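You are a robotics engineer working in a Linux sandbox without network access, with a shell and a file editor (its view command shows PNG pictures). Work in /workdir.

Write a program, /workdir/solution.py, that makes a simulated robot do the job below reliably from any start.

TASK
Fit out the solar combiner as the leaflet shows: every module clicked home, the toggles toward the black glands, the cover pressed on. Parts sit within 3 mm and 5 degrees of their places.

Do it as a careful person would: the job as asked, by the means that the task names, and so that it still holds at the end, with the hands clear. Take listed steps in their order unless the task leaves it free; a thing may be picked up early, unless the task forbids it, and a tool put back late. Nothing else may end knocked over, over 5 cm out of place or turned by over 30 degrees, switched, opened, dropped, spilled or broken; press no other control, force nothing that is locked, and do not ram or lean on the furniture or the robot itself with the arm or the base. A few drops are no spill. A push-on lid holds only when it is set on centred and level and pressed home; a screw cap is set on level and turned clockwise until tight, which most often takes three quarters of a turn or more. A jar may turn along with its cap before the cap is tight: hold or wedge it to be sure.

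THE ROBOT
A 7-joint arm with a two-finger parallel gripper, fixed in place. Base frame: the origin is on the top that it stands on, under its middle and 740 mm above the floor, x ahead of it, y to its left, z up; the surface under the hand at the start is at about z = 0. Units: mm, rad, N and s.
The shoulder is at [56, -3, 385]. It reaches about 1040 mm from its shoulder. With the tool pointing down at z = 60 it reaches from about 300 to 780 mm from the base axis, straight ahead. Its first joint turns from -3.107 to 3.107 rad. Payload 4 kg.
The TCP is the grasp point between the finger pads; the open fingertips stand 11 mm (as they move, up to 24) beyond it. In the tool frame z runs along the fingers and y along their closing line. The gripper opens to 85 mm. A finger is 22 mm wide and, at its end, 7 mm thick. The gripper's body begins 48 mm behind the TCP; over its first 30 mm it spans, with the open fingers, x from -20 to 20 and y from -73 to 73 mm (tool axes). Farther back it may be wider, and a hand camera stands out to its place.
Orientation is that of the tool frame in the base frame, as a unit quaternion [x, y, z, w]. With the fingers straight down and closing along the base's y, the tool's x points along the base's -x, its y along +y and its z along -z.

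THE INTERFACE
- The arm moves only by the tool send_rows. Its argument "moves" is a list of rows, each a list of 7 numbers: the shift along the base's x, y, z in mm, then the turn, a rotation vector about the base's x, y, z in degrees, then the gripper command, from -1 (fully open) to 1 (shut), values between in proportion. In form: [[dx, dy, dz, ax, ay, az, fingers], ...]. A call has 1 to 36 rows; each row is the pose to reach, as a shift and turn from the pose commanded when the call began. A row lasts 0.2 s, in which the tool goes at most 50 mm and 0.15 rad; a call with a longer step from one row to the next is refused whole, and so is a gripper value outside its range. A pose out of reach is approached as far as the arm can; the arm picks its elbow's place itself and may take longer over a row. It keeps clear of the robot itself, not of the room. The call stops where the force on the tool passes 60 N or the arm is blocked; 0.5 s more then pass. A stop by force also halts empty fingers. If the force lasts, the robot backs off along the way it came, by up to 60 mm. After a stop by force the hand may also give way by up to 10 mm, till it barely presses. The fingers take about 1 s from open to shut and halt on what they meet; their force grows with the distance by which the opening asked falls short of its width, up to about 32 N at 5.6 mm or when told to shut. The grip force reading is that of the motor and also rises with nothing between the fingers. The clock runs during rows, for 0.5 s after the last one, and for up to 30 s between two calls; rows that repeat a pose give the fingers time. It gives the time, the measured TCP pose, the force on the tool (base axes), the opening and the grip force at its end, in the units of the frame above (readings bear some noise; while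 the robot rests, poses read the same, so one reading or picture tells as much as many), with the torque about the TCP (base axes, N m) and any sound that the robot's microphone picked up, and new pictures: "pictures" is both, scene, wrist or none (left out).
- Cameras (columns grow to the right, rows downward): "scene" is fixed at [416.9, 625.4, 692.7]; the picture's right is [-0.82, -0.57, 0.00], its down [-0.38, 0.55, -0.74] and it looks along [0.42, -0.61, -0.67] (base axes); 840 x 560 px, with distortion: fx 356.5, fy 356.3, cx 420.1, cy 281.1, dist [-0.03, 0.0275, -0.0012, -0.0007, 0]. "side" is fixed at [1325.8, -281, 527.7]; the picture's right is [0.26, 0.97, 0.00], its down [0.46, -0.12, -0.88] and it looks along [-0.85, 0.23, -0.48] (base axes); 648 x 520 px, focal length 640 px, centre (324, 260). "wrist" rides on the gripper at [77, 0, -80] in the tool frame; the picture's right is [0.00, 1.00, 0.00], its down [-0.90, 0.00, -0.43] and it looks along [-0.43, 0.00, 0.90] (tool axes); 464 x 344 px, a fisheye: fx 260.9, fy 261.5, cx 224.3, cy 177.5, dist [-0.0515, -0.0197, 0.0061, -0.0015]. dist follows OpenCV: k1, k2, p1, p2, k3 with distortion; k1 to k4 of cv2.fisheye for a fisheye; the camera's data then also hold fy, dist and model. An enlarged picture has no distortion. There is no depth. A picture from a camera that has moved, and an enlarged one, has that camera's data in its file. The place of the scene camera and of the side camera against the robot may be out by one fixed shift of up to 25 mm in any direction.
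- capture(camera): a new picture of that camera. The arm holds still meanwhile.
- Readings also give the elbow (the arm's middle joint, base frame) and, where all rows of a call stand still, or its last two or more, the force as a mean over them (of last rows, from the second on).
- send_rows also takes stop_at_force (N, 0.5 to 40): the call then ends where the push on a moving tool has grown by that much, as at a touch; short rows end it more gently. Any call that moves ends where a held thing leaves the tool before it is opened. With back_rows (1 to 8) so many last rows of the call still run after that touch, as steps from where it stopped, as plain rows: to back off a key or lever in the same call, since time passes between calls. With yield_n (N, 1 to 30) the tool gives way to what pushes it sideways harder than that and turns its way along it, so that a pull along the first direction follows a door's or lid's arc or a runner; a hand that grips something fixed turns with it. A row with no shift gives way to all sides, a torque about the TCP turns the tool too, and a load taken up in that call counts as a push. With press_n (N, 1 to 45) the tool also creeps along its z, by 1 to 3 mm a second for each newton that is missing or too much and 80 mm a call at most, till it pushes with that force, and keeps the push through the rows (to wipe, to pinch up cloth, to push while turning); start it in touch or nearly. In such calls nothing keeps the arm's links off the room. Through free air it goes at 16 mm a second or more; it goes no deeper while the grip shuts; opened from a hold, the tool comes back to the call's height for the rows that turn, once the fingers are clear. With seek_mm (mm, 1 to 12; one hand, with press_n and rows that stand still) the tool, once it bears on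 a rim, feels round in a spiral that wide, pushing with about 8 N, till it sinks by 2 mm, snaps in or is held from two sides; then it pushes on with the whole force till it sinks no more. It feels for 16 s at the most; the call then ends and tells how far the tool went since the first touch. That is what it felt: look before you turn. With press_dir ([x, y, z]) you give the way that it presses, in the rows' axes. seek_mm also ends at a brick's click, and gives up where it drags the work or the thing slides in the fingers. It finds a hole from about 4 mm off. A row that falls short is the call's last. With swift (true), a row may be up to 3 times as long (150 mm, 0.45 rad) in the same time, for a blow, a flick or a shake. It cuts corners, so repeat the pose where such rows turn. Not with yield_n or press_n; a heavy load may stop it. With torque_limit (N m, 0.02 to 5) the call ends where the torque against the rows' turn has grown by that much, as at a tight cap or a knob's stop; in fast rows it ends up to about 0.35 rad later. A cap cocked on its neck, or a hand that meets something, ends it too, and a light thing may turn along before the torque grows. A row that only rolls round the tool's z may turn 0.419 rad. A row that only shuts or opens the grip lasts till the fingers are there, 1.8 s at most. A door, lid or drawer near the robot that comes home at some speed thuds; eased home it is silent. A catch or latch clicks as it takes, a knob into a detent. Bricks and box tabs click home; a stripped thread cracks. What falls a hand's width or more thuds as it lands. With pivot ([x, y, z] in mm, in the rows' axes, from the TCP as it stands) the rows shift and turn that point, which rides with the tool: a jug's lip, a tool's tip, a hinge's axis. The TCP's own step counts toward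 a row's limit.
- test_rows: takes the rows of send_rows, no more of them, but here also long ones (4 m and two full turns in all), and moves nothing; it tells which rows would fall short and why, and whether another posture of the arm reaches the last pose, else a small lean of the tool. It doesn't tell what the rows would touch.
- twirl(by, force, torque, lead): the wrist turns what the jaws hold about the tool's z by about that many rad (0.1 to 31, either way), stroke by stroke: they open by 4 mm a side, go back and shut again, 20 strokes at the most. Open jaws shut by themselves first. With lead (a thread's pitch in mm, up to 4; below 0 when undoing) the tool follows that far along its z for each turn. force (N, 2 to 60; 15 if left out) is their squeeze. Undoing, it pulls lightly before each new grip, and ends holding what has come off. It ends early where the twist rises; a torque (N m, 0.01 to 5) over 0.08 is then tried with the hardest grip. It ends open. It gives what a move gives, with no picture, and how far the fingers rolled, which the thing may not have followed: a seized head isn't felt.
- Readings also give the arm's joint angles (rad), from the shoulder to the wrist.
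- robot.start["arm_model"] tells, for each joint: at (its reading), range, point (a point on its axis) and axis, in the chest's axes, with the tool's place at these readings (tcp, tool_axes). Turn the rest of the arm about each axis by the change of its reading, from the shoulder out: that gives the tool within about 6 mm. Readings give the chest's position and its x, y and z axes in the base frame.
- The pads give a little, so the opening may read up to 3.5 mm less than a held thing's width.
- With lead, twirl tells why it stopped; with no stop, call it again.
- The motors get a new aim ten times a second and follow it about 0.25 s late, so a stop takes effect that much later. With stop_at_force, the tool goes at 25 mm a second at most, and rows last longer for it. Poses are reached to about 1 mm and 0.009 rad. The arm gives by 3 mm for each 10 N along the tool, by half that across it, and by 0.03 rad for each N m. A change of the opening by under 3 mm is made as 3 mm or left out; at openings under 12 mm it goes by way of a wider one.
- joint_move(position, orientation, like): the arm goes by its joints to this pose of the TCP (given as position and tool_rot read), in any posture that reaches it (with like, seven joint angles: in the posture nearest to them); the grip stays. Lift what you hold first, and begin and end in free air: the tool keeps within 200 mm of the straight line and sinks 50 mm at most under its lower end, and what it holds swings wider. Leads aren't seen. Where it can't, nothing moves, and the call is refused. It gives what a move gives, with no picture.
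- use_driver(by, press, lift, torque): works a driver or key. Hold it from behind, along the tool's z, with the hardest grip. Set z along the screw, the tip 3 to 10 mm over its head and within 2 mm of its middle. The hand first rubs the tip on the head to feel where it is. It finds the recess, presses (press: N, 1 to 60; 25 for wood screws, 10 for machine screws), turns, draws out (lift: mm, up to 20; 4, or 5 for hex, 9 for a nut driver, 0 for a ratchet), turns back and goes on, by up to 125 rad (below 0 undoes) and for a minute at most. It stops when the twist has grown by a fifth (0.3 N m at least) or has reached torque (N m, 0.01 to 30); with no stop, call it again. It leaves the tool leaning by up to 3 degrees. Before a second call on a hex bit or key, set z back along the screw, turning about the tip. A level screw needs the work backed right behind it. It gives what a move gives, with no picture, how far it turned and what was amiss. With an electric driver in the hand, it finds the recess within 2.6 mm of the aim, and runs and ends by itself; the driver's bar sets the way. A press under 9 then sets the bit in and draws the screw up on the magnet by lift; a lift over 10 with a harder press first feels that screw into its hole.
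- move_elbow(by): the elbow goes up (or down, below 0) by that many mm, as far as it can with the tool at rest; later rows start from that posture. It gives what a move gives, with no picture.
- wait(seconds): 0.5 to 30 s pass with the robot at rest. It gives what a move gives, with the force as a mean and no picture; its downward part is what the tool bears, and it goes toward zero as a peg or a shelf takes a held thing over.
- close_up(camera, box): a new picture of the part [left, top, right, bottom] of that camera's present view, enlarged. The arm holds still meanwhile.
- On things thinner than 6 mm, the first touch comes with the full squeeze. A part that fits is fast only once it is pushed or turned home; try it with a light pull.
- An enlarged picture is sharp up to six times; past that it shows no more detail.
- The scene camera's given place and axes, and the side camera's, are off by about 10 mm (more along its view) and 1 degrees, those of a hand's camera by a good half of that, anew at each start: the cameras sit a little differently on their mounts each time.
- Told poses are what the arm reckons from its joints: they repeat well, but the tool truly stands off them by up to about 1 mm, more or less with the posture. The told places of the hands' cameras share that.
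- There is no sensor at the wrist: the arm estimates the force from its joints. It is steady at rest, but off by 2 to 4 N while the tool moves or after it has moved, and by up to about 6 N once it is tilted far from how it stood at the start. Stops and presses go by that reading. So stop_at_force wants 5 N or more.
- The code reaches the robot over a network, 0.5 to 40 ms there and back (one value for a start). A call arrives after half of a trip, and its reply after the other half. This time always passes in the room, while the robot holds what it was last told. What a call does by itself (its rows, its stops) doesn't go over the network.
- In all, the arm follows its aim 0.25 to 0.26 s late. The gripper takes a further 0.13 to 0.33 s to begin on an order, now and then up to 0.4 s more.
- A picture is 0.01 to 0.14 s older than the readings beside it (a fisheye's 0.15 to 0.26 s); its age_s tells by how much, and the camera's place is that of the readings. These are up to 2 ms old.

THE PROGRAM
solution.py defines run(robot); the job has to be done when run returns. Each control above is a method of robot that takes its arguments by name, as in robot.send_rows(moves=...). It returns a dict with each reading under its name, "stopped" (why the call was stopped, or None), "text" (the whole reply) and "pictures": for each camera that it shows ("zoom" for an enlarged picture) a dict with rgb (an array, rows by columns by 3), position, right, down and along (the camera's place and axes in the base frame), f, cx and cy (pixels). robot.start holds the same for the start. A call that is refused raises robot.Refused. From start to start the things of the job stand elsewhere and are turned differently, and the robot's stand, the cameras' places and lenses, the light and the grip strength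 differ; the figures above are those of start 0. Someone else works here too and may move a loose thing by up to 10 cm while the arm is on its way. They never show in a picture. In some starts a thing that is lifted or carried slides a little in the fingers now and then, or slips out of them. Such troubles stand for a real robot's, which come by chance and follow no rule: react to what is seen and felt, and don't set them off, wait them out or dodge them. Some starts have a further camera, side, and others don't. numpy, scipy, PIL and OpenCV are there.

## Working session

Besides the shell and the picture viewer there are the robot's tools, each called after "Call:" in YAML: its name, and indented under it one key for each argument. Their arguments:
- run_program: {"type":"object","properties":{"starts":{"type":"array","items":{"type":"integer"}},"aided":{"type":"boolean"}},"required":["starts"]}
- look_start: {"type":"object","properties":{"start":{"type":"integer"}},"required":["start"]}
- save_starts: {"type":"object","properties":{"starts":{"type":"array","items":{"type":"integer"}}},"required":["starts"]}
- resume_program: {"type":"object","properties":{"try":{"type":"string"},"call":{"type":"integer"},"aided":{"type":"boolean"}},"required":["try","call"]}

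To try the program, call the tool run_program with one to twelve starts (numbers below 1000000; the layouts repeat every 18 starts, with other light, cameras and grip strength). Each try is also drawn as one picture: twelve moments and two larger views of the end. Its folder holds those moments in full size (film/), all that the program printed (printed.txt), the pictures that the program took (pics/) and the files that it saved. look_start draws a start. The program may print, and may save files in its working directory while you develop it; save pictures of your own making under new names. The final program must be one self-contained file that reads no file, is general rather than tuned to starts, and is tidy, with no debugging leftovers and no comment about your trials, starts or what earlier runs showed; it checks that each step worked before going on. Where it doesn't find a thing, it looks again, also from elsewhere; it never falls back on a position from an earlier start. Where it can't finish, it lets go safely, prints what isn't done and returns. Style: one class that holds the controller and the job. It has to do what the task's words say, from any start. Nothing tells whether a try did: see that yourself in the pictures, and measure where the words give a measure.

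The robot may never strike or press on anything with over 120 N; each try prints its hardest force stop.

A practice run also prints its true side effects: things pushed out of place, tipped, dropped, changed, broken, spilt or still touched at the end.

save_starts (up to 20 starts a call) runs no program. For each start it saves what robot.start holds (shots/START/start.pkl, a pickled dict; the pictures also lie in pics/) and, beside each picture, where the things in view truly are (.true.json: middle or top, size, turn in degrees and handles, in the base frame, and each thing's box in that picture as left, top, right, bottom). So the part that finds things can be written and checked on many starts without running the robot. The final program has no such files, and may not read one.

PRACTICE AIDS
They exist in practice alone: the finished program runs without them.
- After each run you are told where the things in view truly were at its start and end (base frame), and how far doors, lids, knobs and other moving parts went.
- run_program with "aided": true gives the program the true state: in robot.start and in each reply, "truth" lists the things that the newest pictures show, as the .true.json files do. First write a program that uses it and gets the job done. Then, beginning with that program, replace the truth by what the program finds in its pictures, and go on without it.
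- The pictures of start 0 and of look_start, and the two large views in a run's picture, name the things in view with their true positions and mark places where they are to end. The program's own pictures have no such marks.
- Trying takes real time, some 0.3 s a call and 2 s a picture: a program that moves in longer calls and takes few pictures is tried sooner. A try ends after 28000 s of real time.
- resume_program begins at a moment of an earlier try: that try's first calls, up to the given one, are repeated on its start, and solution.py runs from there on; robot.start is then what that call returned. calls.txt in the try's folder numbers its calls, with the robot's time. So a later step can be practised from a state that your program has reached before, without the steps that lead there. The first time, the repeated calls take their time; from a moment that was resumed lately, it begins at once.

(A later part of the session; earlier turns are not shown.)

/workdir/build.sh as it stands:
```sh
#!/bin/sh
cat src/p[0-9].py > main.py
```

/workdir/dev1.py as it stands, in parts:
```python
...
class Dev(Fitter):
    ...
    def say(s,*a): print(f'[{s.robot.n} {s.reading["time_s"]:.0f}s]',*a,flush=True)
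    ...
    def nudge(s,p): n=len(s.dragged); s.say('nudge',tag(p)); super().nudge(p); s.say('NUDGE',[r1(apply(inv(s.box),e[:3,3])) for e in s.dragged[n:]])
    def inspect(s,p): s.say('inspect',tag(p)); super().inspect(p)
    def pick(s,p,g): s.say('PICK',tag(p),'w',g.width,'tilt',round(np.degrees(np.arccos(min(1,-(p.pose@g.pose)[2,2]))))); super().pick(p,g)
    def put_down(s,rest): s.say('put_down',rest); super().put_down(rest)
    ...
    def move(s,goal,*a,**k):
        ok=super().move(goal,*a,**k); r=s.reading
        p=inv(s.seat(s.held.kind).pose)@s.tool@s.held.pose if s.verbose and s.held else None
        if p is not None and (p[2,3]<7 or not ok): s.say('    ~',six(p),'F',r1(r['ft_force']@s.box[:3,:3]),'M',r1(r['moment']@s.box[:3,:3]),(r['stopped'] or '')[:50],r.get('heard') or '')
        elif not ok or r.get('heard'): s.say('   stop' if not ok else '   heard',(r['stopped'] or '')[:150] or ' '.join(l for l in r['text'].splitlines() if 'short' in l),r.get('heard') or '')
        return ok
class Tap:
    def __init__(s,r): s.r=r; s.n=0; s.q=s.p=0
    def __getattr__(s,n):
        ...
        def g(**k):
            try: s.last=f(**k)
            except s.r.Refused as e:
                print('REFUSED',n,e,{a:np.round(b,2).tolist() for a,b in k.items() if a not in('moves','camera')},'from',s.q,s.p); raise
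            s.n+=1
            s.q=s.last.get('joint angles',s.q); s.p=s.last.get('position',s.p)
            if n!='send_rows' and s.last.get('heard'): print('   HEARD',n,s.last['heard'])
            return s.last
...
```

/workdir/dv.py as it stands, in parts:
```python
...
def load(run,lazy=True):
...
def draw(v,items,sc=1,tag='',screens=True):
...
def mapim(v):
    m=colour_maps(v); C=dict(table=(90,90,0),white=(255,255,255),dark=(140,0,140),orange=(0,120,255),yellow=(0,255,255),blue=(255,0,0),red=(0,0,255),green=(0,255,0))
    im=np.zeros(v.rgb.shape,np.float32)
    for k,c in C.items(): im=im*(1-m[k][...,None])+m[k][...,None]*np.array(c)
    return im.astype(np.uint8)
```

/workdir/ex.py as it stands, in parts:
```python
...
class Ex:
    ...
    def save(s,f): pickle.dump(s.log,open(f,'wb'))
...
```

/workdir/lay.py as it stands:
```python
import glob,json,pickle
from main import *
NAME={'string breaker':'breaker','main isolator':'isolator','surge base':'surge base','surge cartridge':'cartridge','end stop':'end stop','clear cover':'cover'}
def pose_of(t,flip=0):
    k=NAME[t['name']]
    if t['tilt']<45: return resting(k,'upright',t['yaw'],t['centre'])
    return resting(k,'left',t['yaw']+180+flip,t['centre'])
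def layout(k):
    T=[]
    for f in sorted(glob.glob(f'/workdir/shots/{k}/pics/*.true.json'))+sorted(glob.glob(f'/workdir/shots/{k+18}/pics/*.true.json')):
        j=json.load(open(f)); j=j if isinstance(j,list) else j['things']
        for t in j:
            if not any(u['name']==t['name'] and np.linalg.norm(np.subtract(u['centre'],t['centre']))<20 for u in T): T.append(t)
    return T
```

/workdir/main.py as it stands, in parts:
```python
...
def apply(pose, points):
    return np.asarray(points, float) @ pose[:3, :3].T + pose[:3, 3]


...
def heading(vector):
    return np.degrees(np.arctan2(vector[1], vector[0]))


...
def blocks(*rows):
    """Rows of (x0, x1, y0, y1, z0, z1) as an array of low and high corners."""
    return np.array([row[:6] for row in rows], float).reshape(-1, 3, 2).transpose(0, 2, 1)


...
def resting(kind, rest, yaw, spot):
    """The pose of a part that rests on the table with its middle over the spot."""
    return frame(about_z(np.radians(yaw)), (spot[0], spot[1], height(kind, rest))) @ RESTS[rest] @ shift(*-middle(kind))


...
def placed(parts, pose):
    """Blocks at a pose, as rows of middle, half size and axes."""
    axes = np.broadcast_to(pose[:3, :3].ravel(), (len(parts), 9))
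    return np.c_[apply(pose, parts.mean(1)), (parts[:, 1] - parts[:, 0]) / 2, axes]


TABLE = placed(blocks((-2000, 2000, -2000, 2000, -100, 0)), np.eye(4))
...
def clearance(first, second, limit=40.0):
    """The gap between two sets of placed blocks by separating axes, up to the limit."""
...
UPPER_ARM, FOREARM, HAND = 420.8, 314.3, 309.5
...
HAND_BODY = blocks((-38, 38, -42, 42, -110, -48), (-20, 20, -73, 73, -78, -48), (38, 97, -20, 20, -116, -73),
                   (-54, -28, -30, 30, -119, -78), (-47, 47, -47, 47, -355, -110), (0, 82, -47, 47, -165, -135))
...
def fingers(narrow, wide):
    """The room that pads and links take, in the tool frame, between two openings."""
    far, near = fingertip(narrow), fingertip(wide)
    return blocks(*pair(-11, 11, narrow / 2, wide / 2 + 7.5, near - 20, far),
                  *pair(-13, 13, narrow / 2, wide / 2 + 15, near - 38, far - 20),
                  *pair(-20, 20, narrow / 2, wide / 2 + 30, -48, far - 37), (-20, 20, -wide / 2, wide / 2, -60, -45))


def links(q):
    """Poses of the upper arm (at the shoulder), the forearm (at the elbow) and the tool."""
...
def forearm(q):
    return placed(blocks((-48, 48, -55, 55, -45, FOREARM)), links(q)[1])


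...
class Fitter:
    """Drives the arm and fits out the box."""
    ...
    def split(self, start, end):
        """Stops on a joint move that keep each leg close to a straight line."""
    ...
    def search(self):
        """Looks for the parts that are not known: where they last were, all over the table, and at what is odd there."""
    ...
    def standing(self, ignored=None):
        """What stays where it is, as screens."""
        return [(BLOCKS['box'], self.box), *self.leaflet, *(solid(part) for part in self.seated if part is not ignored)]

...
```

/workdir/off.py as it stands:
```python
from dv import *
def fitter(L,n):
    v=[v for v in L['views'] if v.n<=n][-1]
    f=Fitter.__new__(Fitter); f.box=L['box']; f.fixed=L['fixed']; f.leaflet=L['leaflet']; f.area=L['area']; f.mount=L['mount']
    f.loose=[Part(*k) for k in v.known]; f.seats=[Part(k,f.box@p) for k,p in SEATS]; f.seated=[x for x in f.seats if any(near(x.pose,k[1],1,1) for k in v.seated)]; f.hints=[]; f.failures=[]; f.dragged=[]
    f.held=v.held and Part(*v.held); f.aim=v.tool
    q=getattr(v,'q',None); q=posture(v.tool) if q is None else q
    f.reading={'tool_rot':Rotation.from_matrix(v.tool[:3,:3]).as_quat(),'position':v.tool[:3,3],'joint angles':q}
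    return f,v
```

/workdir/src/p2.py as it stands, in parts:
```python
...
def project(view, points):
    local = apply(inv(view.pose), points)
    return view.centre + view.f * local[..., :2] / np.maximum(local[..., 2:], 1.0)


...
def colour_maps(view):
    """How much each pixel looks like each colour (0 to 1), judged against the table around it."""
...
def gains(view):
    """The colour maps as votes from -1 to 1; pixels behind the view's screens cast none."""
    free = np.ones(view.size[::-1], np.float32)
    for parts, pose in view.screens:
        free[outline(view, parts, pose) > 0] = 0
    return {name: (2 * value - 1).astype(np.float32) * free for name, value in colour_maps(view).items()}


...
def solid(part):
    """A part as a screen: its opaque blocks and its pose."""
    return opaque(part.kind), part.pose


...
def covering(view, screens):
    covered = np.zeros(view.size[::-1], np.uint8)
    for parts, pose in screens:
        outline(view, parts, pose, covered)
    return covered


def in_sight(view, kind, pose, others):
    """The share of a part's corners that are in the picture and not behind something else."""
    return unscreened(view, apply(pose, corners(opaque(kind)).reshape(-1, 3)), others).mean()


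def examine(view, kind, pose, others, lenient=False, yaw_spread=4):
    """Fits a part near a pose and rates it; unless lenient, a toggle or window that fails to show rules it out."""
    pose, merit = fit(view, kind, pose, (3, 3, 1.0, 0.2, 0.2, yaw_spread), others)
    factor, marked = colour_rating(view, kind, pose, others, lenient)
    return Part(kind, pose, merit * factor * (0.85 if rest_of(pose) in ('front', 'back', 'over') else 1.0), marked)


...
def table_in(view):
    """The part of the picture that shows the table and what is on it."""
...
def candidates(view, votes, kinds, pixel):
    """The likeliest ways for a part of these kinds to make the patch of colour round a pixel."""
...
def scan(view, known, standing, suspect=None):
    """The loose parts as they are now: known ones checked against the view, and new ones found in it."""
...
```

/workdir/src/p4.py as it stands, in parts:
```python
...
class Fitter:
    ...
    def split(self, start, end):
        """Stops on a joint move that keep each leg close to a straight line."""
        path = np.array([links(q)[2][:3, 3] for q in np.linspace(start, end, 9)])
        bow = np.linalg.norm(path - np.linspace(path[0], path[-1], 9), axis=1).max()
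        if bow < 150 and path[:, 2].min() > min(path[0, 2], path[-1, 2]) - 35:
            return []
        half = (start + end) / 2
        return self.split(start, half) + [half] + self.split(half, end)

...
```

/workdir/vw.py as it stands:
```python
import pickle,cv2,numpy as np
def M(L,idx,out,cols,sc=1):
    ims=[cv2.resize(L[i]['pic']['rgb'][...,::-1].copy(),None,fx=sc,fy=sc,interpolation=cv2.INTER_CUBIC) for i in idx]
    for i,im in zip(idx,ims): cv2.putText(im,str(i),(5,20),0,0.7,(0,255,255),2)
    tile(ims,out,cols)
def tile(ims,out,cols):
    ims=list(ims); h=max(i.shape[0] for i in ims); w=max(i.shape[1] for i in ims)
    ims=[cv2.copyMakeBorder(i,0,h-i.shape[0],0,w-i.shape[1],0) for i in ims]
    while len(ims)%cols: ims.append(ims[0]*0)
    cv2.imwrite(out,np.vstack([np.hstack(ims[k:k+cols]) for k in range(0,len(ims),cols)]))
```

Call:
run_program:
  starts: [6]
  aided: true

```text
start 6: the program ran to its end; ended at 54 s after 12 calls; force stops 0; side effects: none; picture: runs/041_start6/film.png
truly, at the start (base frame, mm): string breaker middle [321.0, 310.0, 36.0], turned 110.0 degrees; string breaker middle [196.0, 301.0, 36.0], turned 107.0 degrees; string breaker middle [263.0, 246.0, 36.0], turned 75.0 degrees; string breaker middle [246.0, 185.0, 36.0], turned 93.0 degrees; main isolator middle [-1.0, 471.0, 18.0], turned -71.0 degrees; surge base middle [103.0, 353.0, 18.0], turned -160.0 degrees; surge cartridge middle [362.0, 587.0, 9.0], turned -41.0 degrees; surge cartridge middle [363.0, 435.0, 9.0], turned 167.0 degrees; end stop middle [244.0, 780.0, 5.0], turned -15.0 degrees; clear cover middle [80.0, 744.0, 39.0], turned 56.0 degrees; leaflet middle [-198.0, 471.0, 133.0], turned 90.0 degrees
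truly, at the end (base frame, mm): string breaker middle [321.0, 310.0, 36.0], turned 110.0 degrees; string breaker middle [196.0, 301.0, 36.0], turned 107.0 degrees; string breaker middle [263.0, 246.0, 36.0], turned 75.0 degrees; string breaker middle [246.0, 185.0, 36.0], turned 93.0 degrees; main isolator middle [-1.0, 471.0, 18.0], turned -71.0 degrees; surge base middle [103.0, 353.0, 18.0], turned -160.0 degrees; surge cartridge middle [362.0, 587.0, 9.0], turned -41.0 degrees; surge cartridge middle [363.0, 435.0, 9.0], turned 167.0 degrees; end stop middle [244.0, 780.0, 5.0], turned -15.0 degrees; clear cover middle [80.0, 744.0, 39.0], turned 56.0 degrees
start ok [-0.79  0.67 -0.01  2.33  0.36 -0.65 -0.05] 0.3
goal ok [-1.08  0.86 -0.39  2.34  0.02 -0.76 -2.7 ] 0.0
start ok [-0.78  0.67  0.01  2.33  0.38 -0.65 -0.08] 0.1
goal ok [-1.09  0.86 -0.4   2.34  0.02 -0.76 -2.7 ] 0.1
start ok [-0.79  0.67  0.    2.33  0.38 -0.65 -0.08] 0.1
0.16666666666666666 ok [-0.84  0.7  -0.07  2.33  0.31 -0.67 -0.51] 0.1
0.3333333333333333 ok [-0.89  0.73 -0.14  2.33  0.25 -0.68 -0.94] 0.0
0.5 ok [-0.94  0.77 -0.21  2.33  0.18 -0.7  -1.37] 0.1
0.6666666666666666 ok [-1.    0.81 -0.29  2.34  0.1  -0.73 -1.79] 0.1
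0.8333333333333333 ok [-1.05  0.83 -0.36  2.33  0.05 -0.74 -2.23] -0.0
1.0 ok [-1.1   0.87 -0.41  2.34  0.   -0.76 -2.69] 0.2
```

```bash
cd /workdir && cat > t44.py <<'E'
from dv import *
import re,ast
for f in sorted(glob.glob('runs/039_*/out.txt')):
    print(f)
    for l in open(f):
        if l.startswith('REFUSED'):
            d=ast.literal_eval(l[l.index('{'):l.index('}')+1]); q0=np.array(ast.literal_eval(re.search(r'from (\[.*?\])',l).group(1))); q=np.array(d['like'])
            Q=np.linspace(q0,q,21); P=np.array([links(x)[2][:3,3] for x in Q]); bow=np.linalg.norm(P-np.linspace(P[0],P[-1],21),axis=1).max()
            print(q0.round(1),q.round(1),P[0].round(),P[-1].round(),'bow',bow.round(),'sink',(min(P[0,2],P[-1,2])-P[:,2].min()).round())
E
python3 t44.py | sed 's/  */ /g'
```

```text
runs/039_start100/out.txt
[0.8 0.8 0. 2.2 0.3 0.9 0. ] [ 0.4 0.6 0. 2.1 0.9 1. -2.6] [204. 37. 135.] [409. -87. 231.] bow 22.0 sink 0.0
[-1.1 0.7 -0.5 2.5 1.1 -0.5 0.2] [-1. 0.9 -0.4 2.5 0.9 -0.6 -2.7] [452. -65. 177.] [441. -69. 138.] bow 1.0 sink 0.0
runs/039_start101/out.txt
[-0.3 1.4 -0. 0.5 -0.7 1.5 2. ] [-0.2 1.2 0. 0.6 -0.8 1.6 -1.2] [742. 28. 136.] [742. 53. 229.] bow 2.0 sink 0.0
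[ 1. 0.2 -0. 2.1 0.5 1.5 0.5] [-0.2 0.9 0. 2. 1.1 -0.6 -0.4] [256. 33. 375.] [660. 4. 145.] bow 98.0 sink 1.0
[-0.3 0.9 -0. 1.9 1.1 -0.6 -0.4] [0.4 0.6 0. 1.3 1. 1. 1. ] [663. 7. 134.] [751. 42. 452.] bow 82.0 sink 0.0
[-0.3 0.9 -0. 1.9 1.1 -0.6 -0.4] [ 0. 0.8 -0. 1.6 1.1 0.1 0.2] [663. 7. 134.] [755. -3. 223.] bow 19.0 sink 0.0
[ 0.3 1.3 0.1 0.7 0.7 1.4 -2.1] [0.3 1.2 0. 0.7 0.7 1.5 1.1] [724. -35. 136.] [722. -26. 188.] bow 1.0 sink 0.0
[ 0.5 1. 0. 1.2 0.9 1.1 -2. ] [0.5 1.1 0. 1.2 1. 1. 1. ] [717. 83. 185.] [714. 94. 140.] bow 0.0 sink 0.0
runs/039_start102/out.txt
[ 0.6 1.2 0. 1. 1. 0.7 -1.7] [0.6 0.9 0. 1.4 1.3 0.7 1. ] [793. 307. 130.] [737. 210. 207.] bow 5.0 sink 0.0
[ 1.5 0.7 0. 1.6 -0. 0.8 -1. ] [ 2. 0.9 0. 1.9 1.4 0.8 -2.7] [ 98. 507. 184.] [ 88. 501. 135.] bow 60.0 sink 0.0
[ 1.7 0.8 0. 1.8 0.6 0.8 -1.7] [ 2. 0.9 0. 1.9 1.4 0.8 -2.7] [132. 461. 145.] [ 88. 501. 135.] bow 19.0 sink 0.0
[ 1.8 0.8 0. 1.8 1. 0.8 -2.2] [ 2. 0.9 0. 1.9 1.4 0.8 -2.7] [132. 472. 141.] [ 88. 501. 135.] bow 6.0 sink 0.0
[ 1.9 0.9 0. 1.9 1.1 0.8 -2.4] [ 2. 0.9 0. 1.9 1.4 0.8 -2.7] [120. 486. 140.] [ 88. 501. 135.] bow 2.0 sink 0.0
[ 1.8 0.8 -0.2 1.9 1.5 1. -2.7] [2. 0.9 0. 1.9 1.4 0.8 0.5] [ 83. 530. 181.] [ 80. 499. 140.] bow 3.0 sink 0.0
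[ 1.9 0.8 -0.2 1.9 1.4 0.9 -1.3] [2. 0.9 0. 1.9 1.4 0.8 0.5] [ 82. 517. 157.] [ 80. 499. 140.] bow 1.0 sink 0.0
[ 1.9 0.9 -0.1 1.9 1.4 0.9 -0.5] [2. 0.9 0. 1.9 1.4 0.8 0.5] [ 82. 510. 147.] [ 80. 499. 140.] bow 1.0 sink 0.0
[ 1.9 0.9 -0.1 1.9 1.4 0.8 -0.1] [2. 0.9 0. 1.9 1.4 0.8 0.5] [ 82. 505. 143.] [ 80. 499. 140.] bow 0.0 sink 0.0
runs/039_start103/out.txt
[ 0.1 0.3 0. 1.8 -0.2 1. 1. ] [-0.4 -0.2 0. 2.3 -0.1 0.9 0.8] [490. 98. 328.] [288. -47. 329.] bow 29.0 sink 0.0
[-0.1 0.1 0. 2. -0.2 0.9 0.9] [-0.4 -0.2 0. 2.3 -0.1 0.9 0.8] [407. 7. 341.] [288. -47. 329.] bow 8.0 sink 0.0
[-0.1 -0. 0.1 2.2 -0.2 0.9 0.9] [-0.4 -0.2 0. 2.3 -0.1 0.9 0.8] [352. -26. 339.] [288. -47. 329.] bow 2.0 sink 0.0
[-0.2 -0.1 0.1 2.2 -0.1 0.9 0.8] [-0.4 -0.2 0. 2.3 -0.1 0.9 0.8] [321. -38. 335.] [288. -47. 329.] bow 1.0 sink 0.0
[ 1.2 0.9 -0. 2.5 1.5 0.8 2.9] [1. 0.6 0. 1.8 1. 0.9 0.9] [321. 121. 134.] [503. 247. 270.] bow 30.0 sink 0.0
[ 0.1 0.3 -0. 1.8 -0.2 1. 1. ] [-0.4 -0.2 0. 2.3 -0.1 0.9 0.8] [490. 97. 329.] [288. -47. 329.] bow 29.0 sink 0.0
[ 0. 0.1 0.1 2. -0.2 0.9 0.9] [-0.4 -0.2 0. 2.3 -0.1 0.9 0.8] [407. 7. 342.] [288. -47. 329.] bow 8.0 sink 0.0
[-0.1 -0. 0.2 2.2 -0.2 0.9 0.9] [-0.4 -0.2 0. 2.3 -0.1 0.9 0.8] [351. -25. 340.] [288. -47. 329.] bow 2.0 sink 0.0
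[-0.2 -0.1 0.1 2.2 -0.1 0.9 0.8] [-0.4 -0.2 0. 2.3 -0.1 0.9 0.8] [321. -36. 336.] [288. -47. 329.] bow 1.0 sink 0.0
runs/039_start104/out.txt
[ 0.7 1.4 -0. 0.6 -0.7 1.6 2.1] [ 0.7 1.2 -0. 0.6 -0.7 1.6 -1.1] [427. 544. 136.] [402. 558. 229.] bow 2.0 sink 0.0
runs/039_start37/out.txt
[ 0.6 1.2 0. 1.2 1.1 1.2 -2.3] [ 1.5 0.4 0. 2. 0.1 0.9 -2.6] [709. 81. 139.] [106. 321. 248.] bow 113.0 sink 0.0
[ 1. 0.8 0. 1.6 0.7 1.1 -2.5] [ 1.5 0.4 0. 2. 0.1 0.9 -2.6] [470. 297. 187.] [106. 321. 248.] bow 35.0 sink 0.0
[ 1.2 0.6 0. 1.8 0.4 1. -2.5] [ 1.5 0.4 0. 2. 0.1 0.9 -2.6] [303. 342. 216.] [106. 321. 248.] bow 11.0 sink 0.0
[ 1.4 0.5 0. 1.9 0.3 1. -2.6] [ 1.5 0.4 0. 2. 0.1 0.9 -2.6] [211. 342. 230.] [106. 321. 248.] bow 3.0 sink 0.0
```

```bash
cd /workdir && cat > t45.py <<'E'
from dv import *
import re,ast,os
def upper(q): return placed(blocks((-45,45,-45,45,110,UPPER_ARM)),links(q)[0])
for f in sorted(glob.glob('runs/0[23]*/out.txt')):
    if not os.path.exists(f[:-7]+'log.pkl'): continue
    R=[]
    for l in open(f):
        if l.startswith('REFUSED joint') and '{' in l:
            d=ast.literal_eval(l[l.index('{'):l.index('}')+1]); R.append((tuple(d['like']),np.array(ast.literal_eval(re.search(r'from (\[.*?\])',l).group(1)))))
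    G=[(g,q0) for g,q0 in R if abs(np.array(g)-q0).max()<0.65]
    if not G: continue
    L=load(f[5:-8]); F=L['fixed']; seen=set()
    for g,q0 in G:
        if g in seen: continue
        seen.add(g); q=np.array(g); T=links(q)[2]
        B={'up':upper(q),'fore':forearm(q),'hand':placed(np.r_[HAND_BODY,fingers(0,85)],T)}
        O={'plate':F[:2],'pole':F[2:3],'col':F[3:-2],'leaf':F[-2:-1],'wall':F[-1:],'table':TABLE}
        D=sorted((round(clearance(b,o,300)),f'{k}/{m}') for k,b in B.items() for m,o in O.items() if (k,m)!=('up','col'))[:3]
        print(f[5:-8],q.round(1),T[:3,3].round(),'elb',links(q)[1][:3,3].round(),D)
E
python3 t45.py | sed 's/  */ /g; s/\. / /g'; grep -l "blocked" runs/*/out.txt; grep -h "blocked" runs/*/out.txt | cut -c1-130 | sort | uniq -c
```

```text
020_start1 [ 1.6 0.3 0 2.1 0.2 0.9 -2.4] [ 89 308 257.] elb [ 55 124 787.] [(32, 'fore/plate'), (43, 'up/plate'), (89, 'hand/plate')]
020_start1 [ 1.5 0.4 0 2 0.3 0.9 -2.4] [160 334 248.] elb [ 72 167 771.] [(48, 'fore/plate'), (59, 'up/plate'), (137, 'hand/plate')]
020_start1 [ 1.5 0.4 0 2 0.1 1 -2.6] [107 324 257.] elb [ 67 144 780.] [(46, 'fore/plate'), (56, 'up/plate'), (112, 'hand/plate')]
020_start1 [ 1.5 0.4 0 2 0.2 1 -2.6] [138 329 251.] elb [ 75 159 774.] [(51, 'fore/plate'), (61, 'up/plate'), (137, 'hand/plate')]
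026_start1 [ 1.6 0.3 0 2.1 0.2 0.9 -2.4] [ 89 308 257.] elb [ 55 124 787.] [(27, 'fore/pole'), (38, 'up/pole'), (82, 'hand/pole')]
026_start1 [ 1.5 0.3 0 2 0.2 0.9 -2.2] [136 335 257.] elb [ 73 140 782.] [(46, 'fore/pole'), (56, 'up/pole'), (131, 'hand/pole')]
030_start42 [ 1.1 0.3 -0 1.6 -0.2 1.2 1 ] [209 433 382.] elb [114 117 786.] [(81, 'fore/pole'), (91, 'up/pole'), (251, 'hand/pole')]
033_start53 [ 1.6 0.4 0 2 0.1 0.9 -2.7] [ 68 324 232.] elb [ 52 164 772.] [(25, 'fore/pole'), (35, 'up/pole'), (72, 'hand/pole')]
033_start53 [ 1.6 0.4 0 2 0.1 0.8 -2.7] [ 70 327 207.] elb [ 51 183 764.] [(25, 'fore/pole'), (35, 'up/pole'), (75, 'hand/pole')]
033_start53 [ 1.6 0.5 0 2.1 0.1 0.8 -2.7] [ 70 324 198.] elb [ 49 190 760.] [(23, 'fore/pole'), (33, 'up/pole'), (73, 'hand/pole')]
033_start53 [ 1.6 0.4 -0.1 2 0.1 0.8 -2.8] [ 71 322 217.] elb [ 60 175 767.] [(30, 'fore/pole'), (45, 'up/pole'), (73, 'hand/pole')]
033_start53 [ 1.6 0.4 -0.1 2 0.2 0.8 -2.8] [ 70 320 208.] elb [ 64 183 764.] [(33, 'fore/pole'), (48, 'up/pole'), (72, 'hand/pole')]
033_start53 [ 1.6 0.4 -0.1 2 0.2 0.9 -2.8] [ 69 324 223.] elb [ 64 172 769.] [(32, 'fore/pole'), (48, 'up/pole'), (73, 'hand/pole')]
039_start102 [ 2 0.9 0 1.9 1.4 0.8 -2.7] [ 88 501 135.] elb [-63 300 653.] [(-40, 'up/pole'), (19, 'fore/pole'), (110, 'hand/table')]
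039_start102 [2 0.9 0 1.9 1.4 0.8 0.5] [ 80 499 140.] elb [-68 295 656.] [(-44, 'up/pole'), (13, 'fore/pole'), (114, 'hand/pole')]
039_start103 [-0.4 -0.2 0 2.3 -0.1 0.9 0.8] [288 -47 329.] elb [-15 27 798.] [(29, 'fore/pole'), (45, 'up/pole'), (52, 'fore/wall')]
039_start37 [ 1.5 0.4 0 2 0.1 0.9 -2.6] [106 321 248.] elb [ 68 148 779.] [(41, 'fore/pole'), (51, 'up/pole'), (103, 'hand/pole')]
runs/039_start104/out.txt
      1 Trouble: the arm did not get there (the arm was blocked (upper arm on something outside); the commanded pose is now the measured o
      1 [454 781s]    stop stopped in row 1: the arm was blocked (upper arm on something outside); the commanded pose is now the measured 
```

```bash
cd /workdir && python3 -c "
from PIL import Image
import glob
fs=[glob.glob(f'shots/{k}/pics/*side.png') for k in range(36)]; fs=[f[0] for f in fs if f][:6]
W=Image.new('RGB',(648*3,520*2))
for k,f in enumerate(fs): W.paste(Image.open(f),(648*(k%3),520*(k//3))); print(f)
W.resize((1620,866)).save('v/a.png')"
```

```text
shots/0/pics/000_side.png
shots/1/pics/000_side.png
shots/2/pics/000_side.png
shots/3/pics/000_side.png
shots/4/pics/000_side.png
shots/5/pics/000_side.png
```

View /workdir/v/a.png

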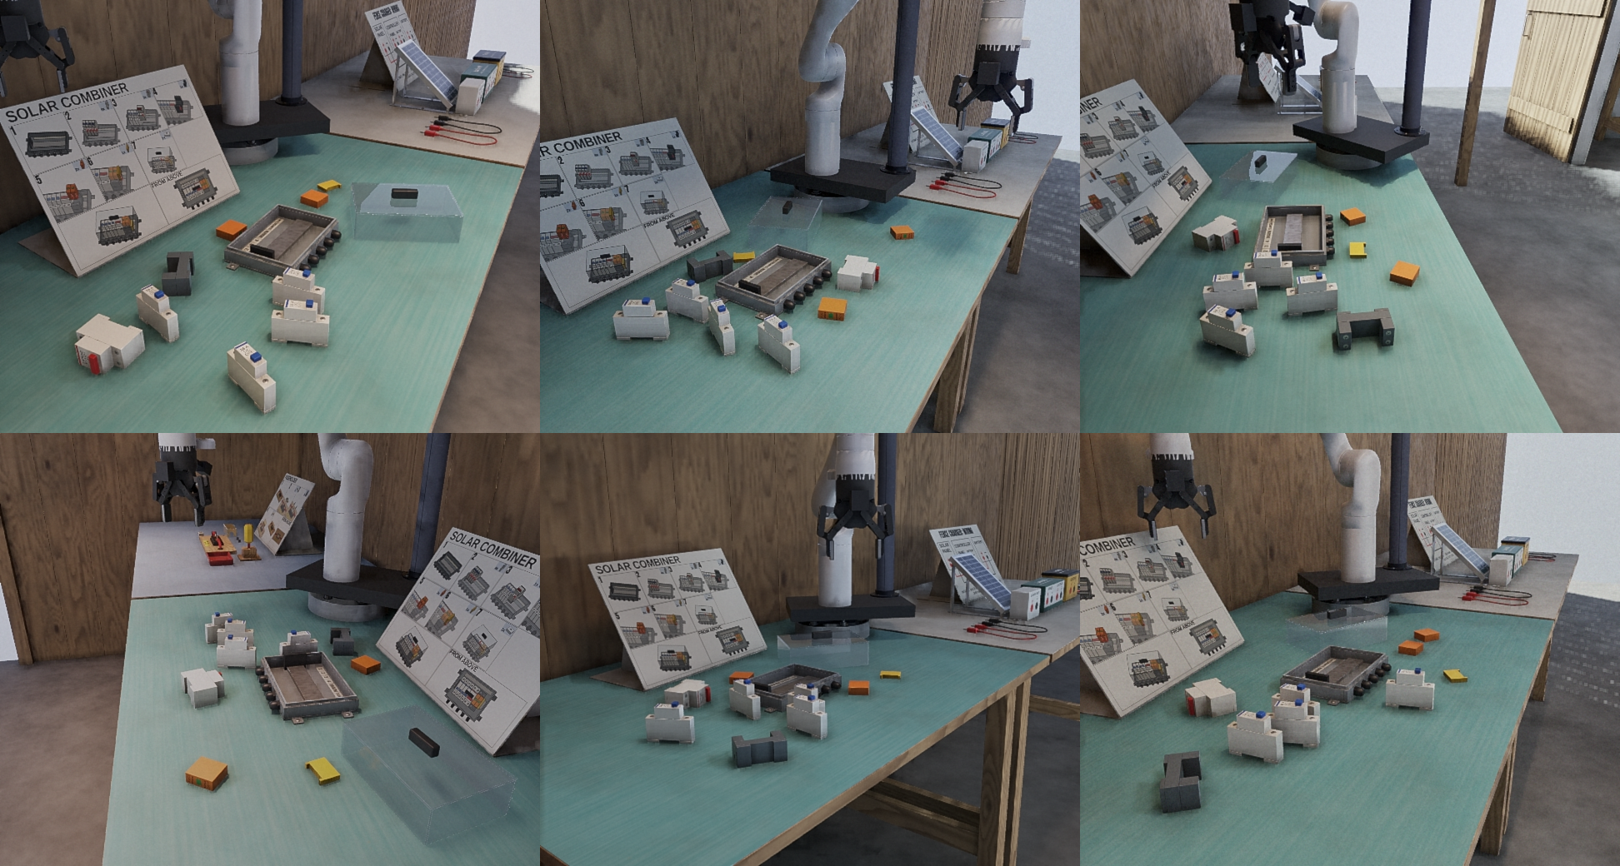

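```bash
cd /workdir && cat > solution.py <<'E'
import sys; sys.path.insert(0,'/workdir')
import dev1
from dev1 import *
def job(d):
    np.set_printoptions(precision=2)
    def leg(q,h=3):
        q0,t0=d.joints,d.reading['time_s']
        try: Fitter.leg(d,q,h)
        finally: print('leg',q0,'->',q,'got',d.joints,round(d.reading['time_s']-t0-0.65-2.87*abs(d.joints-q0).max(),1),d.reading['stopped'],d.reading['ft_force'],d.reading['elbow'])
    d.leg=leg
    d.check_hold=lambda **k: 1/0
    d.put_down('upright')
def run(robot): dev1.run(robot,('039_start104',451),job)
E
```

```text
(no output)
```

Call:
resume_program:
  try: "039_start104"
  call: 451
  aided: true

```text
start 104: the program ran to its end; ended at 785 s after 2 calls; force stops 0; side effects: cb cart0 is still touched; picture: runs/042_start104/film.png
truly, at the start (base frame, mm): string breaker middle [601.0, 485.0, 36.0], turned 176.0 degrees; string breaker middle [631.0, 269.0, 36.0], turned 146.0 degrees; string breaker middle [737.0, 390.0, 36.0], turned -169.0 degrees; string breaker middle [806.0, 416.0, 36.0], turned 143.0 degrees; main isolator middle [429.0, 525.0, 18.0], turned 56.0 degrees; surge base middle [774.0, 224.0, 18.0], turned -53.0 degrees; surge cartridge middle [358.0, 167.0, 9.0], turned 42.0 degrees; surge cartridge middle [244.0, 553.0, 9.0], turned 147.0 degrees; end stop middle [536.0, 538.0, 5.0], turned 59.0 degrees; clear cover middle [196.0, 343.0, 39.0], turned 3.0 degrees; leaflet middle [489.0, -25.0, 133.0], turned -179.0 degrees
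truly, at the end (base frame, mm): string breaker middle [547.0, 345.0, 43.0], turned 180.0 degrees; string breaker middle [529.0, 345.0, 43.0], turned 180.0 degrees; string breaker middle [493.0, 345.0, 43.0], turned -180.0 degrees; string breaker middle [511.0, 345.0, 43.0], turned 180.0 degrees; main isolator middle [466.0, 345.0, 43.0], turned -180.0 degrees; surge base middle [430.0, 345.0, 30.0], turned 0.0 degrees; surge cartridge middle [554.0, 181.0, 129.0], turned -150.0 degrees; surge cartridge middle [244.0, 553.0, 9.0], turned 147.0 degrees; end stop middle [536.0, 538.0, 5.0], turned 59.0 degrees; clear cover middle [196.0, 343.0, 39.0], turned 3.0 degrees; leaflet middle [489.0, -25.0, 133.0], turned -179.0 degrees
ZeroDivisionError('division by zero') seated 6 picks 0 troubles 0 cpu 1 wall 6
```

```bash
cd /workdir && head -5 runs/042_start104/out.txt | cut -c1-420
```

```text
[451 773s] put_down upright
leg [ 0.2   0.83 -0.02  2.33  0.28 -0.79  0.03] -> [ 0.22  0.67  0.    2.33  0.36 -0.65 -0.07] got [ 0.21  0.67 -0.01  2.33  0.35 -0.64 -0.06] 0.2 None [1.6, -0.6, -3.8] [316.1, 48.9, 715.1]
leg [ 0.21  0.67 -0.01  2.33  0.35 -0.64 -0.06] -> [-0.08  0.85 -0.4   2.35  0.01 -0.76 -2.71] got [-0.11  0.88 -0.44  2.33 -0.02 -0.75 -2.65] 2.9 None [1.9, 0.4, -1.8] [379.0, -41.0, 656.0]
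Traceback (most recent call last):
  File "/workdir/dev1.py", line 82, in run
```

```bash
cd /workdir && cat > t46.py <<'E'
from off import *
L=load('039_start104'); f,v=fitter(L,451); F=f.fixed
def upper(q): return placed(blocks((-45,45,-45,45,110,UPPER_ARM)),links(q)[0])
q0=np.array([0.21,0.67,-0.01,2.33,0.35,-0.64,-0.06]); qg=np.array([-0.08,0.85,-0.4,2.35,0.01,-0.76,-2.71])
for q in np.linspace(q0,qg,12):
    T=links(q)[2]
    B={'up':upper(q),'fore':forearm(q),'hand':placed(np.r_[HAND_BODY,fingers(0,85)],T)}
    O={'plate':F[:2],'pole':F[2:3],'col':F[3:-2],'leaf':F[-2:-1],'wall':F[-1:],'table':TABLE}
    print(T[:3,3].round(),sorted((round(clearance(b,o,300)),f'{k}/{m}') for k,b in B.items() for m,o in O.items() if (k,m)!=('up','col'))[:4])
E
python3 t46.py
```

```text
[547. 174. 183.] [(94, 'up/wall'), (109, 'hand/leaf'), (113, 'up/pole'), (120, 'fore/wall')]
[546. 175. 178.] [(93, 'up/wall'), (101, 'hand/leaf'), (113, 'fore/wall'), (116, 'up/pole')]
[546. 175. 174.] [(92, 'up/wall'), (98, 'hand/leaf'), (106, 'fore/wall'), (119, 'up/pole')]
[546. 175. 169.] [(91, 'up/wall'), (96, 'hand/leaf'), (99, 'fore/wall'), (121, 'hand/table')]
[545. 175. 166.] [(90, 'up/wall'), (92, 'fore/wall'), (94, 'hand/leaf'), (113, 'hand/table')]
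[545. 175. 162.] [(84, 'fore/wall'), (89, 'up/wall'), (91, 'hand/leaf'), (109, 'hand/table')]
[545. 175. 158.] [(76, 'fore/wall'), (79, 'hand/leaf'), (88, 'up/wall'), (105, 'hand/table')]
[545. 175. 155.] [(67, 'fore/wall'), (70, 'hand/leaf'), (87, 'up/wall'), (103, 'hand/table')]
[545. 174. 152.] [(59, 'fore/wall'), (69, 'hand/leaf'), (85, 'up/wall'), (103, 'hand/table')]
[545. 173. 149.] [(50, 'fore/wall'), (66, 'hand/leaf'), (77, 'up/wall'), (106, 'hand/table')]
[545. 172. 147.] [(41, 'fore/wall'), (67, 'up/wall'), (69, 'hand/leaf'), (112, 'hand/table')]
[544. 171. 145.] [(32, 'fore/wall'), (58, 'up/wall'), (78, 'hand/leaf'), (119, 'hand/table')]
```

```bash
cd /workdir && python3 - <<'E'
def sub(f,a,b,n=1):
    s=open(f).read(); assert s.count(a)==n,(f,a,s.count(a))
    open(f,'w').write(s.replace(a,b))
sub('src/p4.py','''        """Stops on a joint move that keep each leg close to a straight line."""''','''        """Stops on a joint move that keep each leg so short and straight that the robot needs no way of its own."""''')
sub('src/p4.py',"if bow < 150 and path[:, 2].min()","if abs(end - start).max() < 1.2 and bow < 150 and path[:, 2].min()")
sub('dev1.py',"    def inspect(s,p):","""    def leg(s,q,h=3):
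        q0,t0,n=s.joints,s.reading['time_s'],s.robot.n; c0=time.process_time()
        s.reading=s.robot.wait(seconds=0.5) if False else s.reading
        super().leg(q,h); cpu=c0-s.robot.cpu0
        e=s.reading['time_s']-t0-0.65-2.87*abs(s.joints-q0).max()
        if s.robot.n==n+1 and (e-s.robot.gap>0.8 or abs(s.joints-q).max()>0.2): s.say('DETOUR',round(e,1),round(s.robot.gap,1),q0.round(2).tolist(),q.round(2).tolist(),round(abs(s.joints-q).max(),2),bool(s.held))
    def inspect(s,p):""")
s=open('dev1.py').read()
s=s.replace("""        s.reading=s.robot.wait(seconds=0.5) if False else s.reading
""","").replace("; c0=time.process_time()","").replace("; cpu=c0-s.robot.cpu0","")
s=s.replace("def __init__(s,r): s.r=r; s.n=0; s.q=s.p=0","def __init__(s,r): s.r=r; s.n=0; s.q=s.p=0; s.c=time.process_time(); s.gap=0; s.since=0")
s=s.replace("""            try: s.last=f(**k)
""","""            s.since+=time.process_time()-s.c; s.c=time.process_time()
            try: s.last=f(**k); s.gap=s.since; s.since=s.since*(n=='close_up'); s.c=time.process_time()
""")
open('dev1.py','w').write(s)
E
./build.sh; cat > solution.py <<'E'
import sys; sys.path.insert(0,'/workdir')
import dev1
from dev1 import *
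def job(d):
    np.set_printoptions(precision=2)
    def leg(q,h=3):
        q0,t0=d.joints,d.reading['time_s']
        try: Fitter.leg(d,q,h)
        finally: print('leg',q,round(abs(d.joints-q).max(),2),round(d.reading['time_s']-t0-0.65-2.87*abs(d.joints-q0).max(),1),d.reading['stopped'],d.reading['elbow'])
    d.leg=leg
    d.check_hold=lambda **k: 1/0
    d.put_down('upright')
def run(robot): dev1.run(robot,('039_start104',451),job)
E
```

```text
(no output)
```

Call:
resume_program:
  try: "039_start104"
  call: 451
  aided: true

```text
start 104: the program ran to its end; ended at 784 s after 5 calls; force stops 0; side effects: cb cart0 is still touched; picture: runs/043_start104/film.png
truly, at the start (base frame, mm): string breaker middle [601.0, 485.0, 36.0], turned 176.0 degrees; string breaker middle [631.0, 269.0, 36.0], turned 146.0 degrees; string breaker middle [737.0, 390.0, 36.0], turned -169.0 degrees; string breaker middle [806.0, 416.0, 36.0], turned 143.0 degrees; main isolator middle [429.0, 525.0, 18.0], turned 56.0 degrees; surge base middle [774.0, 224.0, 18.0], turned -53.0 degrees; surge cartridge middle [358.0, 167.0, 9.0], turned 42.0 degrees; surge cartridge middle [244.0, 553.0, 9.0], turned 147.0 degrees; end stop middle [536.0, 538.0, 5.0], turned 59.0 degrees; clear cover middle [196.0, 343.0, 39.0], turned 3.0 degrees; leaflet middle [489.0, -25.0, 133.0], turned -179.0 degrees
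truly, at the end (base frame, mm): string breaker middle [547.0, 345.0, 43.0], turned 180.0 degrees; string breaker middle [529.0, 345.0, 43.0], turned 180.0 degrees; string breaker middle [493.0, 345.0, 43.0], turned -180.0 degrees; string breaker middle [511.0, 345.0, 43.0], turned 180.0 degrees; main isolator middle [466.0, 345.0, 43.0], turned -180.0 degrees; surge base middle [430.0, 345.0, 30.0], turned 0.0 degrees; surge cartridge middle [554.0, 181.0, 128.0], turned -150.0 degrees; surge cartridge middle [244.0, 553.0, 9.0], turned 147.0 degrees; end stop middle [536.0, 538.0, 5.0], turned 59.0 degrees; clear cover middle [196.0, 343.0, 39.0], turned 3.0 degrees; leaflet middle [489.0, -25.0, 133.0], turned -179.0 degrees
ZeroDivisionError('division by zero') seated 6 picks 0 troubles 0 cpu 0 wall 4
```

```bash
cd /workdir && head -7 runs/043_start104/out.txt | cut -c1-220
```

```text
[451 773s] put_down upright
leg [ 0.22  0.67  0.    2.33  0.36 -0.65 -0.07] 0.01 0.2 None [315.9, 48.9, 715.0]
leg [ 0.15  0.71 -0.1   2.34  0.27 -0.67 -0.73] 0.04 0.0 None [336.1, 27.9, 701.0]
leg [ 0.07  0.76 -0.2   2.34  0.18 -0.7  -1.39] 0.04 0.1 None [353.0, 6.8, 687.0]
leg [-0.    0.81 -0.3   2.35  0.1  -0.73 -2.05] 0.03 0.0 None [367.0, -11.8, 672.1]
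leg [-0.08  0.85 -0.4   2.35  0.01 -0.76 -2.71] 0.06 0.1 None [380.0, -42.9, 655.0]
Traceback (most recent call last):
```

```bash
cd /workdir && cat > t47.py <<'E'
from off import *
L=load('039_start103'); P=resting('cover','upright',-42,(391,-140)); ims=[]
for v in L['views']:
    if v.n>160: break
    f,_=fitter(L,v.n); v.image=v.image; v.maps=None; o=f.standing()
    s=in_sight(v,'cover',P,o)
    if s>0.8:
        e=examine(v,'cover',P,o); l=examine(v,'cover',P,o,True); px=project(v,apply(P,[0,0,70])).astype(int)
        print(v.n,round(e.merit,2),round(l.merit,2),round(fit(v,'cover',P,(3,3,1,.2,.2,4),o)[1],2),table_in(v)[px[1],px[0]],colour_maps(v)['dark'][px[1],px[0]].round(2))
        if len(ims)<4: ims+= [draw(v,[('cover',e.pose)],tag=v.n),mapim(v)//(2-table_in(v))[...,None]]
cv2.imwrite('v/a.png',np.vstack([np.hstack([cv2.resize(i,(400,400)) for i in ims[k::2]]) for k in (0,1)]))
E
sed -i 's/len(ims)<4/len(ims)<8/' t47.py; python3 t47.py
```

```text
5 0.99 0.99 0.79 1 1.0
8 0.81 0.81 0.65 1 1.0
14 0.88 0.88 0.71 1 1.0
20 1.03 1.03 0.82 0 1.0
23 0.89 0.89 0.72 0 1.0
44 0.8 0.8 0.64 1 1.0
56 0.78 0.78 0.62 1 1.0
83 0.8 0.8 0.64 1 1.0
86 0.97 0.97 0.78 1 1.0
107 0.94 0.94 0.75 1 1.0
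113 0.84 0.84 0.67 0 1.0
116 0.88 0.88 0.7 0 1.0
119 0.85 0.85 0.68 1 1.0
143 0.71 0.71 0.56 1 1.0
```

View /workdir/v/a.png

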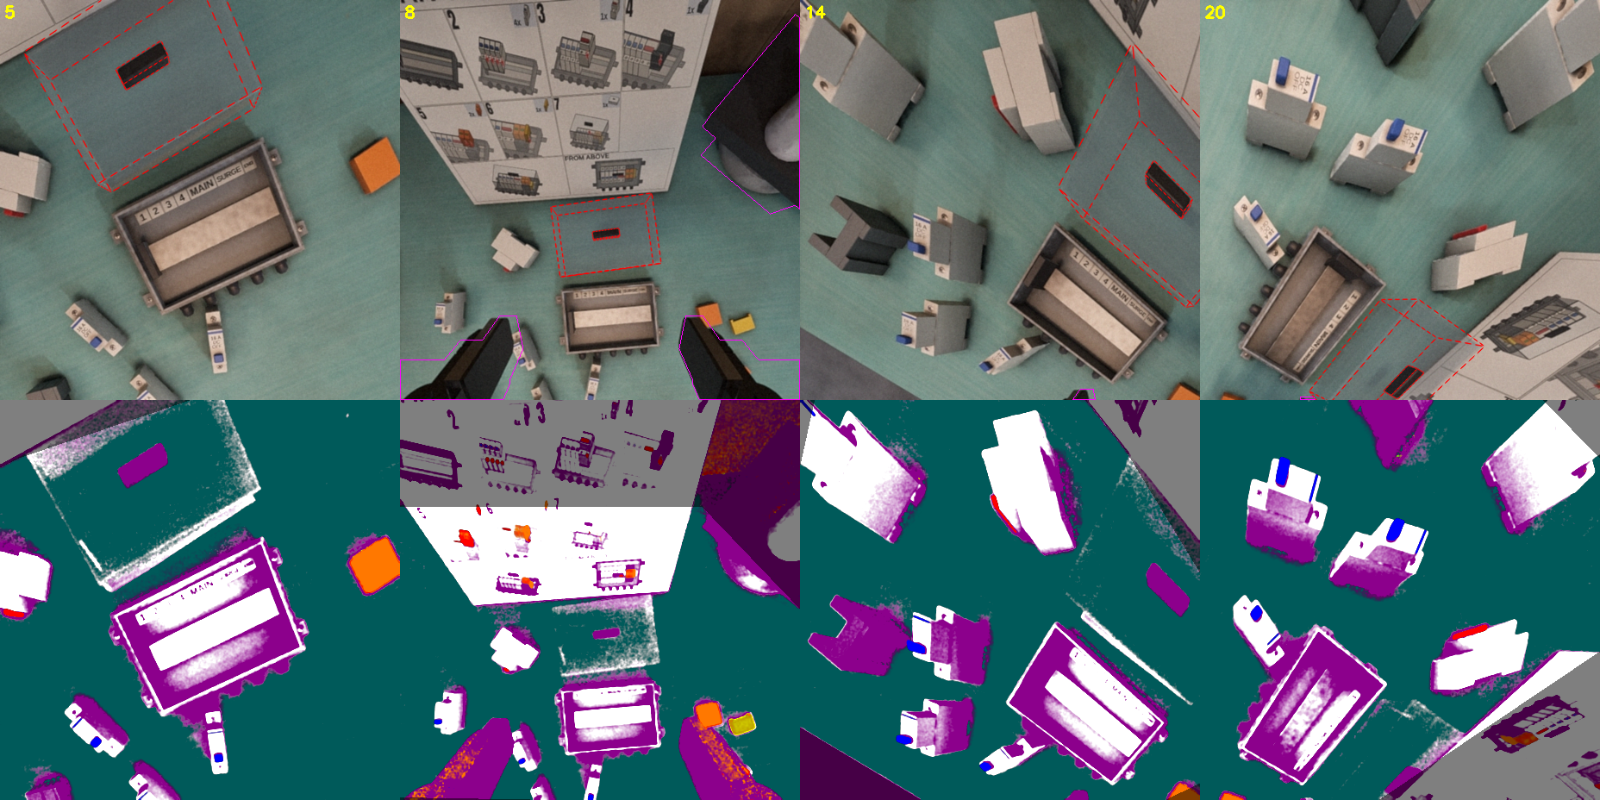

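```bash
cd /workdir && cat > t48.py <<'E'
from off import *
L=load('039_start103'); P=resting('cover','upright',-42,(391,-140))
f,_=fitter(L,50); print(clearance(placed(BLOCKS['cover'],P),placed(*f.leaflet[0])), f.leaflet[0][1][:3,3], heading(f.leaflet[0][1][:3,0]))
for v in L['views']:
    if v.n in (44,56,83,86):
        f,_=fitter(L,v.n); v.image=v.image; v.maps=None; v.riddles=[]
        R=scan(v,f.loose,f.standing()); print(v.n,[p.kind[:3] for p in R if p.kind=='cover'],[(round(d),s.round()) for d,s in v.riddles])
        px=project(v,apply(P,[0,0,70])).astype(int); o=f.standing()+[solid(p) for p in R]; cov=covering(v,v.screens+o)
        free={n:x*(cov==0) for n,x in gains(v).items()}
        for k,p in candidates(v,free,['cover'],tuple(px)): print('   ',p[:2,3].round(),round(heading(p[:3,0])),round(clearance(placed(BLOCKS[k],p),np.concatenate([placed(*s) for s in f.standing()]))),round(examine(v,k,p,o,yaw_spread=7).merit,2))
E
python3 t48.py; cat > t49.py <<'E'
from off import *
import os,re
for f in sorted(glob.glob('runs/0[23]*/log.pkl')):
    try:
        fh=open(f,'rb'); 
        for _ in range(14): v,L=pickle.load(fh)
        lf=[t for w in [v] for t in (w.truth or []) if t['name']=='leaflet']
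    except Exception as e: continue
    k=int(f.split('start')[1].split('/')[0])%18
    from lay import layout
    T=[t for t in layout(k) if t['name']=='leaflet']
    if T and L['leaflet']:
        d=apply(inv(L['leaflet'][0][1]),T[0]['centre']); print(f[5:-8],k,d.round(),round((heading(L['leaflet'][0][1][:3,0])-T[0]['yaw']+90)%180-90),end=' | ')
E
python3 t49.py
```

```text
-15.507306174018538 [ 394.17 -258.25    1.  ] 128.95390675959987
44 [] [(11, array([637.,  29.,  20.])), (8, array([615.,  13.,  20.])), (5, array([ 567., -120.,   20.])), (11, array([630.,  12.,  20.])), (9, array([ 379., -136.,   20.])), (6, array([655.,  28.,  20.])), (6, array([607.,  -2.,  20.])), (5, array([ 669., -309.,   20.])), (5, array([ 502., -294.,   20.]))]
    [ 391. -141.] 132 -8 0.76
56 [] [(6, array([418., 217.,  20.])), (7, array([387., -49.,  20.])), (5, array([355., 103.,  20.])), (8, array([ 414., -170.,   20.])), (9, array([ 385., -144.,   20.])), (7, array([356., 104.,  20.])), (6, array([418., 218.,  20.]))]
    [ 391. -141.] 138 -16 0.77
83 [] [(6, array([ 500., -152.,   20.])), (10, array([ 372., -145.,   20.]))]
    [ 393. -141.] 138 -15 0.8
86 [] [(9, array([ 368., -124.,   20.])), (5, array([ 533., -318.,   20.]))]
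    [ 392. -140.] 138 -15 0.97
030_start39 3 [  3.  10. 164.] -3 | 030_start41 5 [  3.  11. 165.] 1 | 030_start42 6 [  1.   6. 162.] 0 | 030_start43 7 [ -3.  11. 164.] 1 | 030_start50 14 [ -0.  13. 166.] 1 | 030_start51 15 [ -1.   7. 162.] 2 | 032_start54 0 [  3.   9. 163.] 0 | 032_start61 7 [  0.  12. 165.] 1 | 032_start68 14 [  0.   8. 163.] -1 | 033_start38 2 [  2.   8. 163.] 1 | 033_start49 13 [  4.  11. 165.] -3 | 033_start53 17 [ -2.  11. 165.] -1 | 034_start56 2 [  2.  10. 164.] 1 | 034_start57 3 [  2.  11. 165.] -3 | 034_start59 5 [ -8.   9. 163.] 1 | 035_start56 2 [  2.  10. 164.] 1 | 035_start57 3 [  2.  11. 165.] -3 | 035_start59 5 [ -1.   8. 163.] 1 | 036_start56 2 [  2.  10. 164.] 1 | 039_start101 11 [  4.   9. 163.] -1 | 039_start102 12 [ -2.   9. 163.] 0 | 039_start103 13 [ 10.  22. 172.] -5 | 039_start104 14 [ -5.   9. 163.] 1 | 
```

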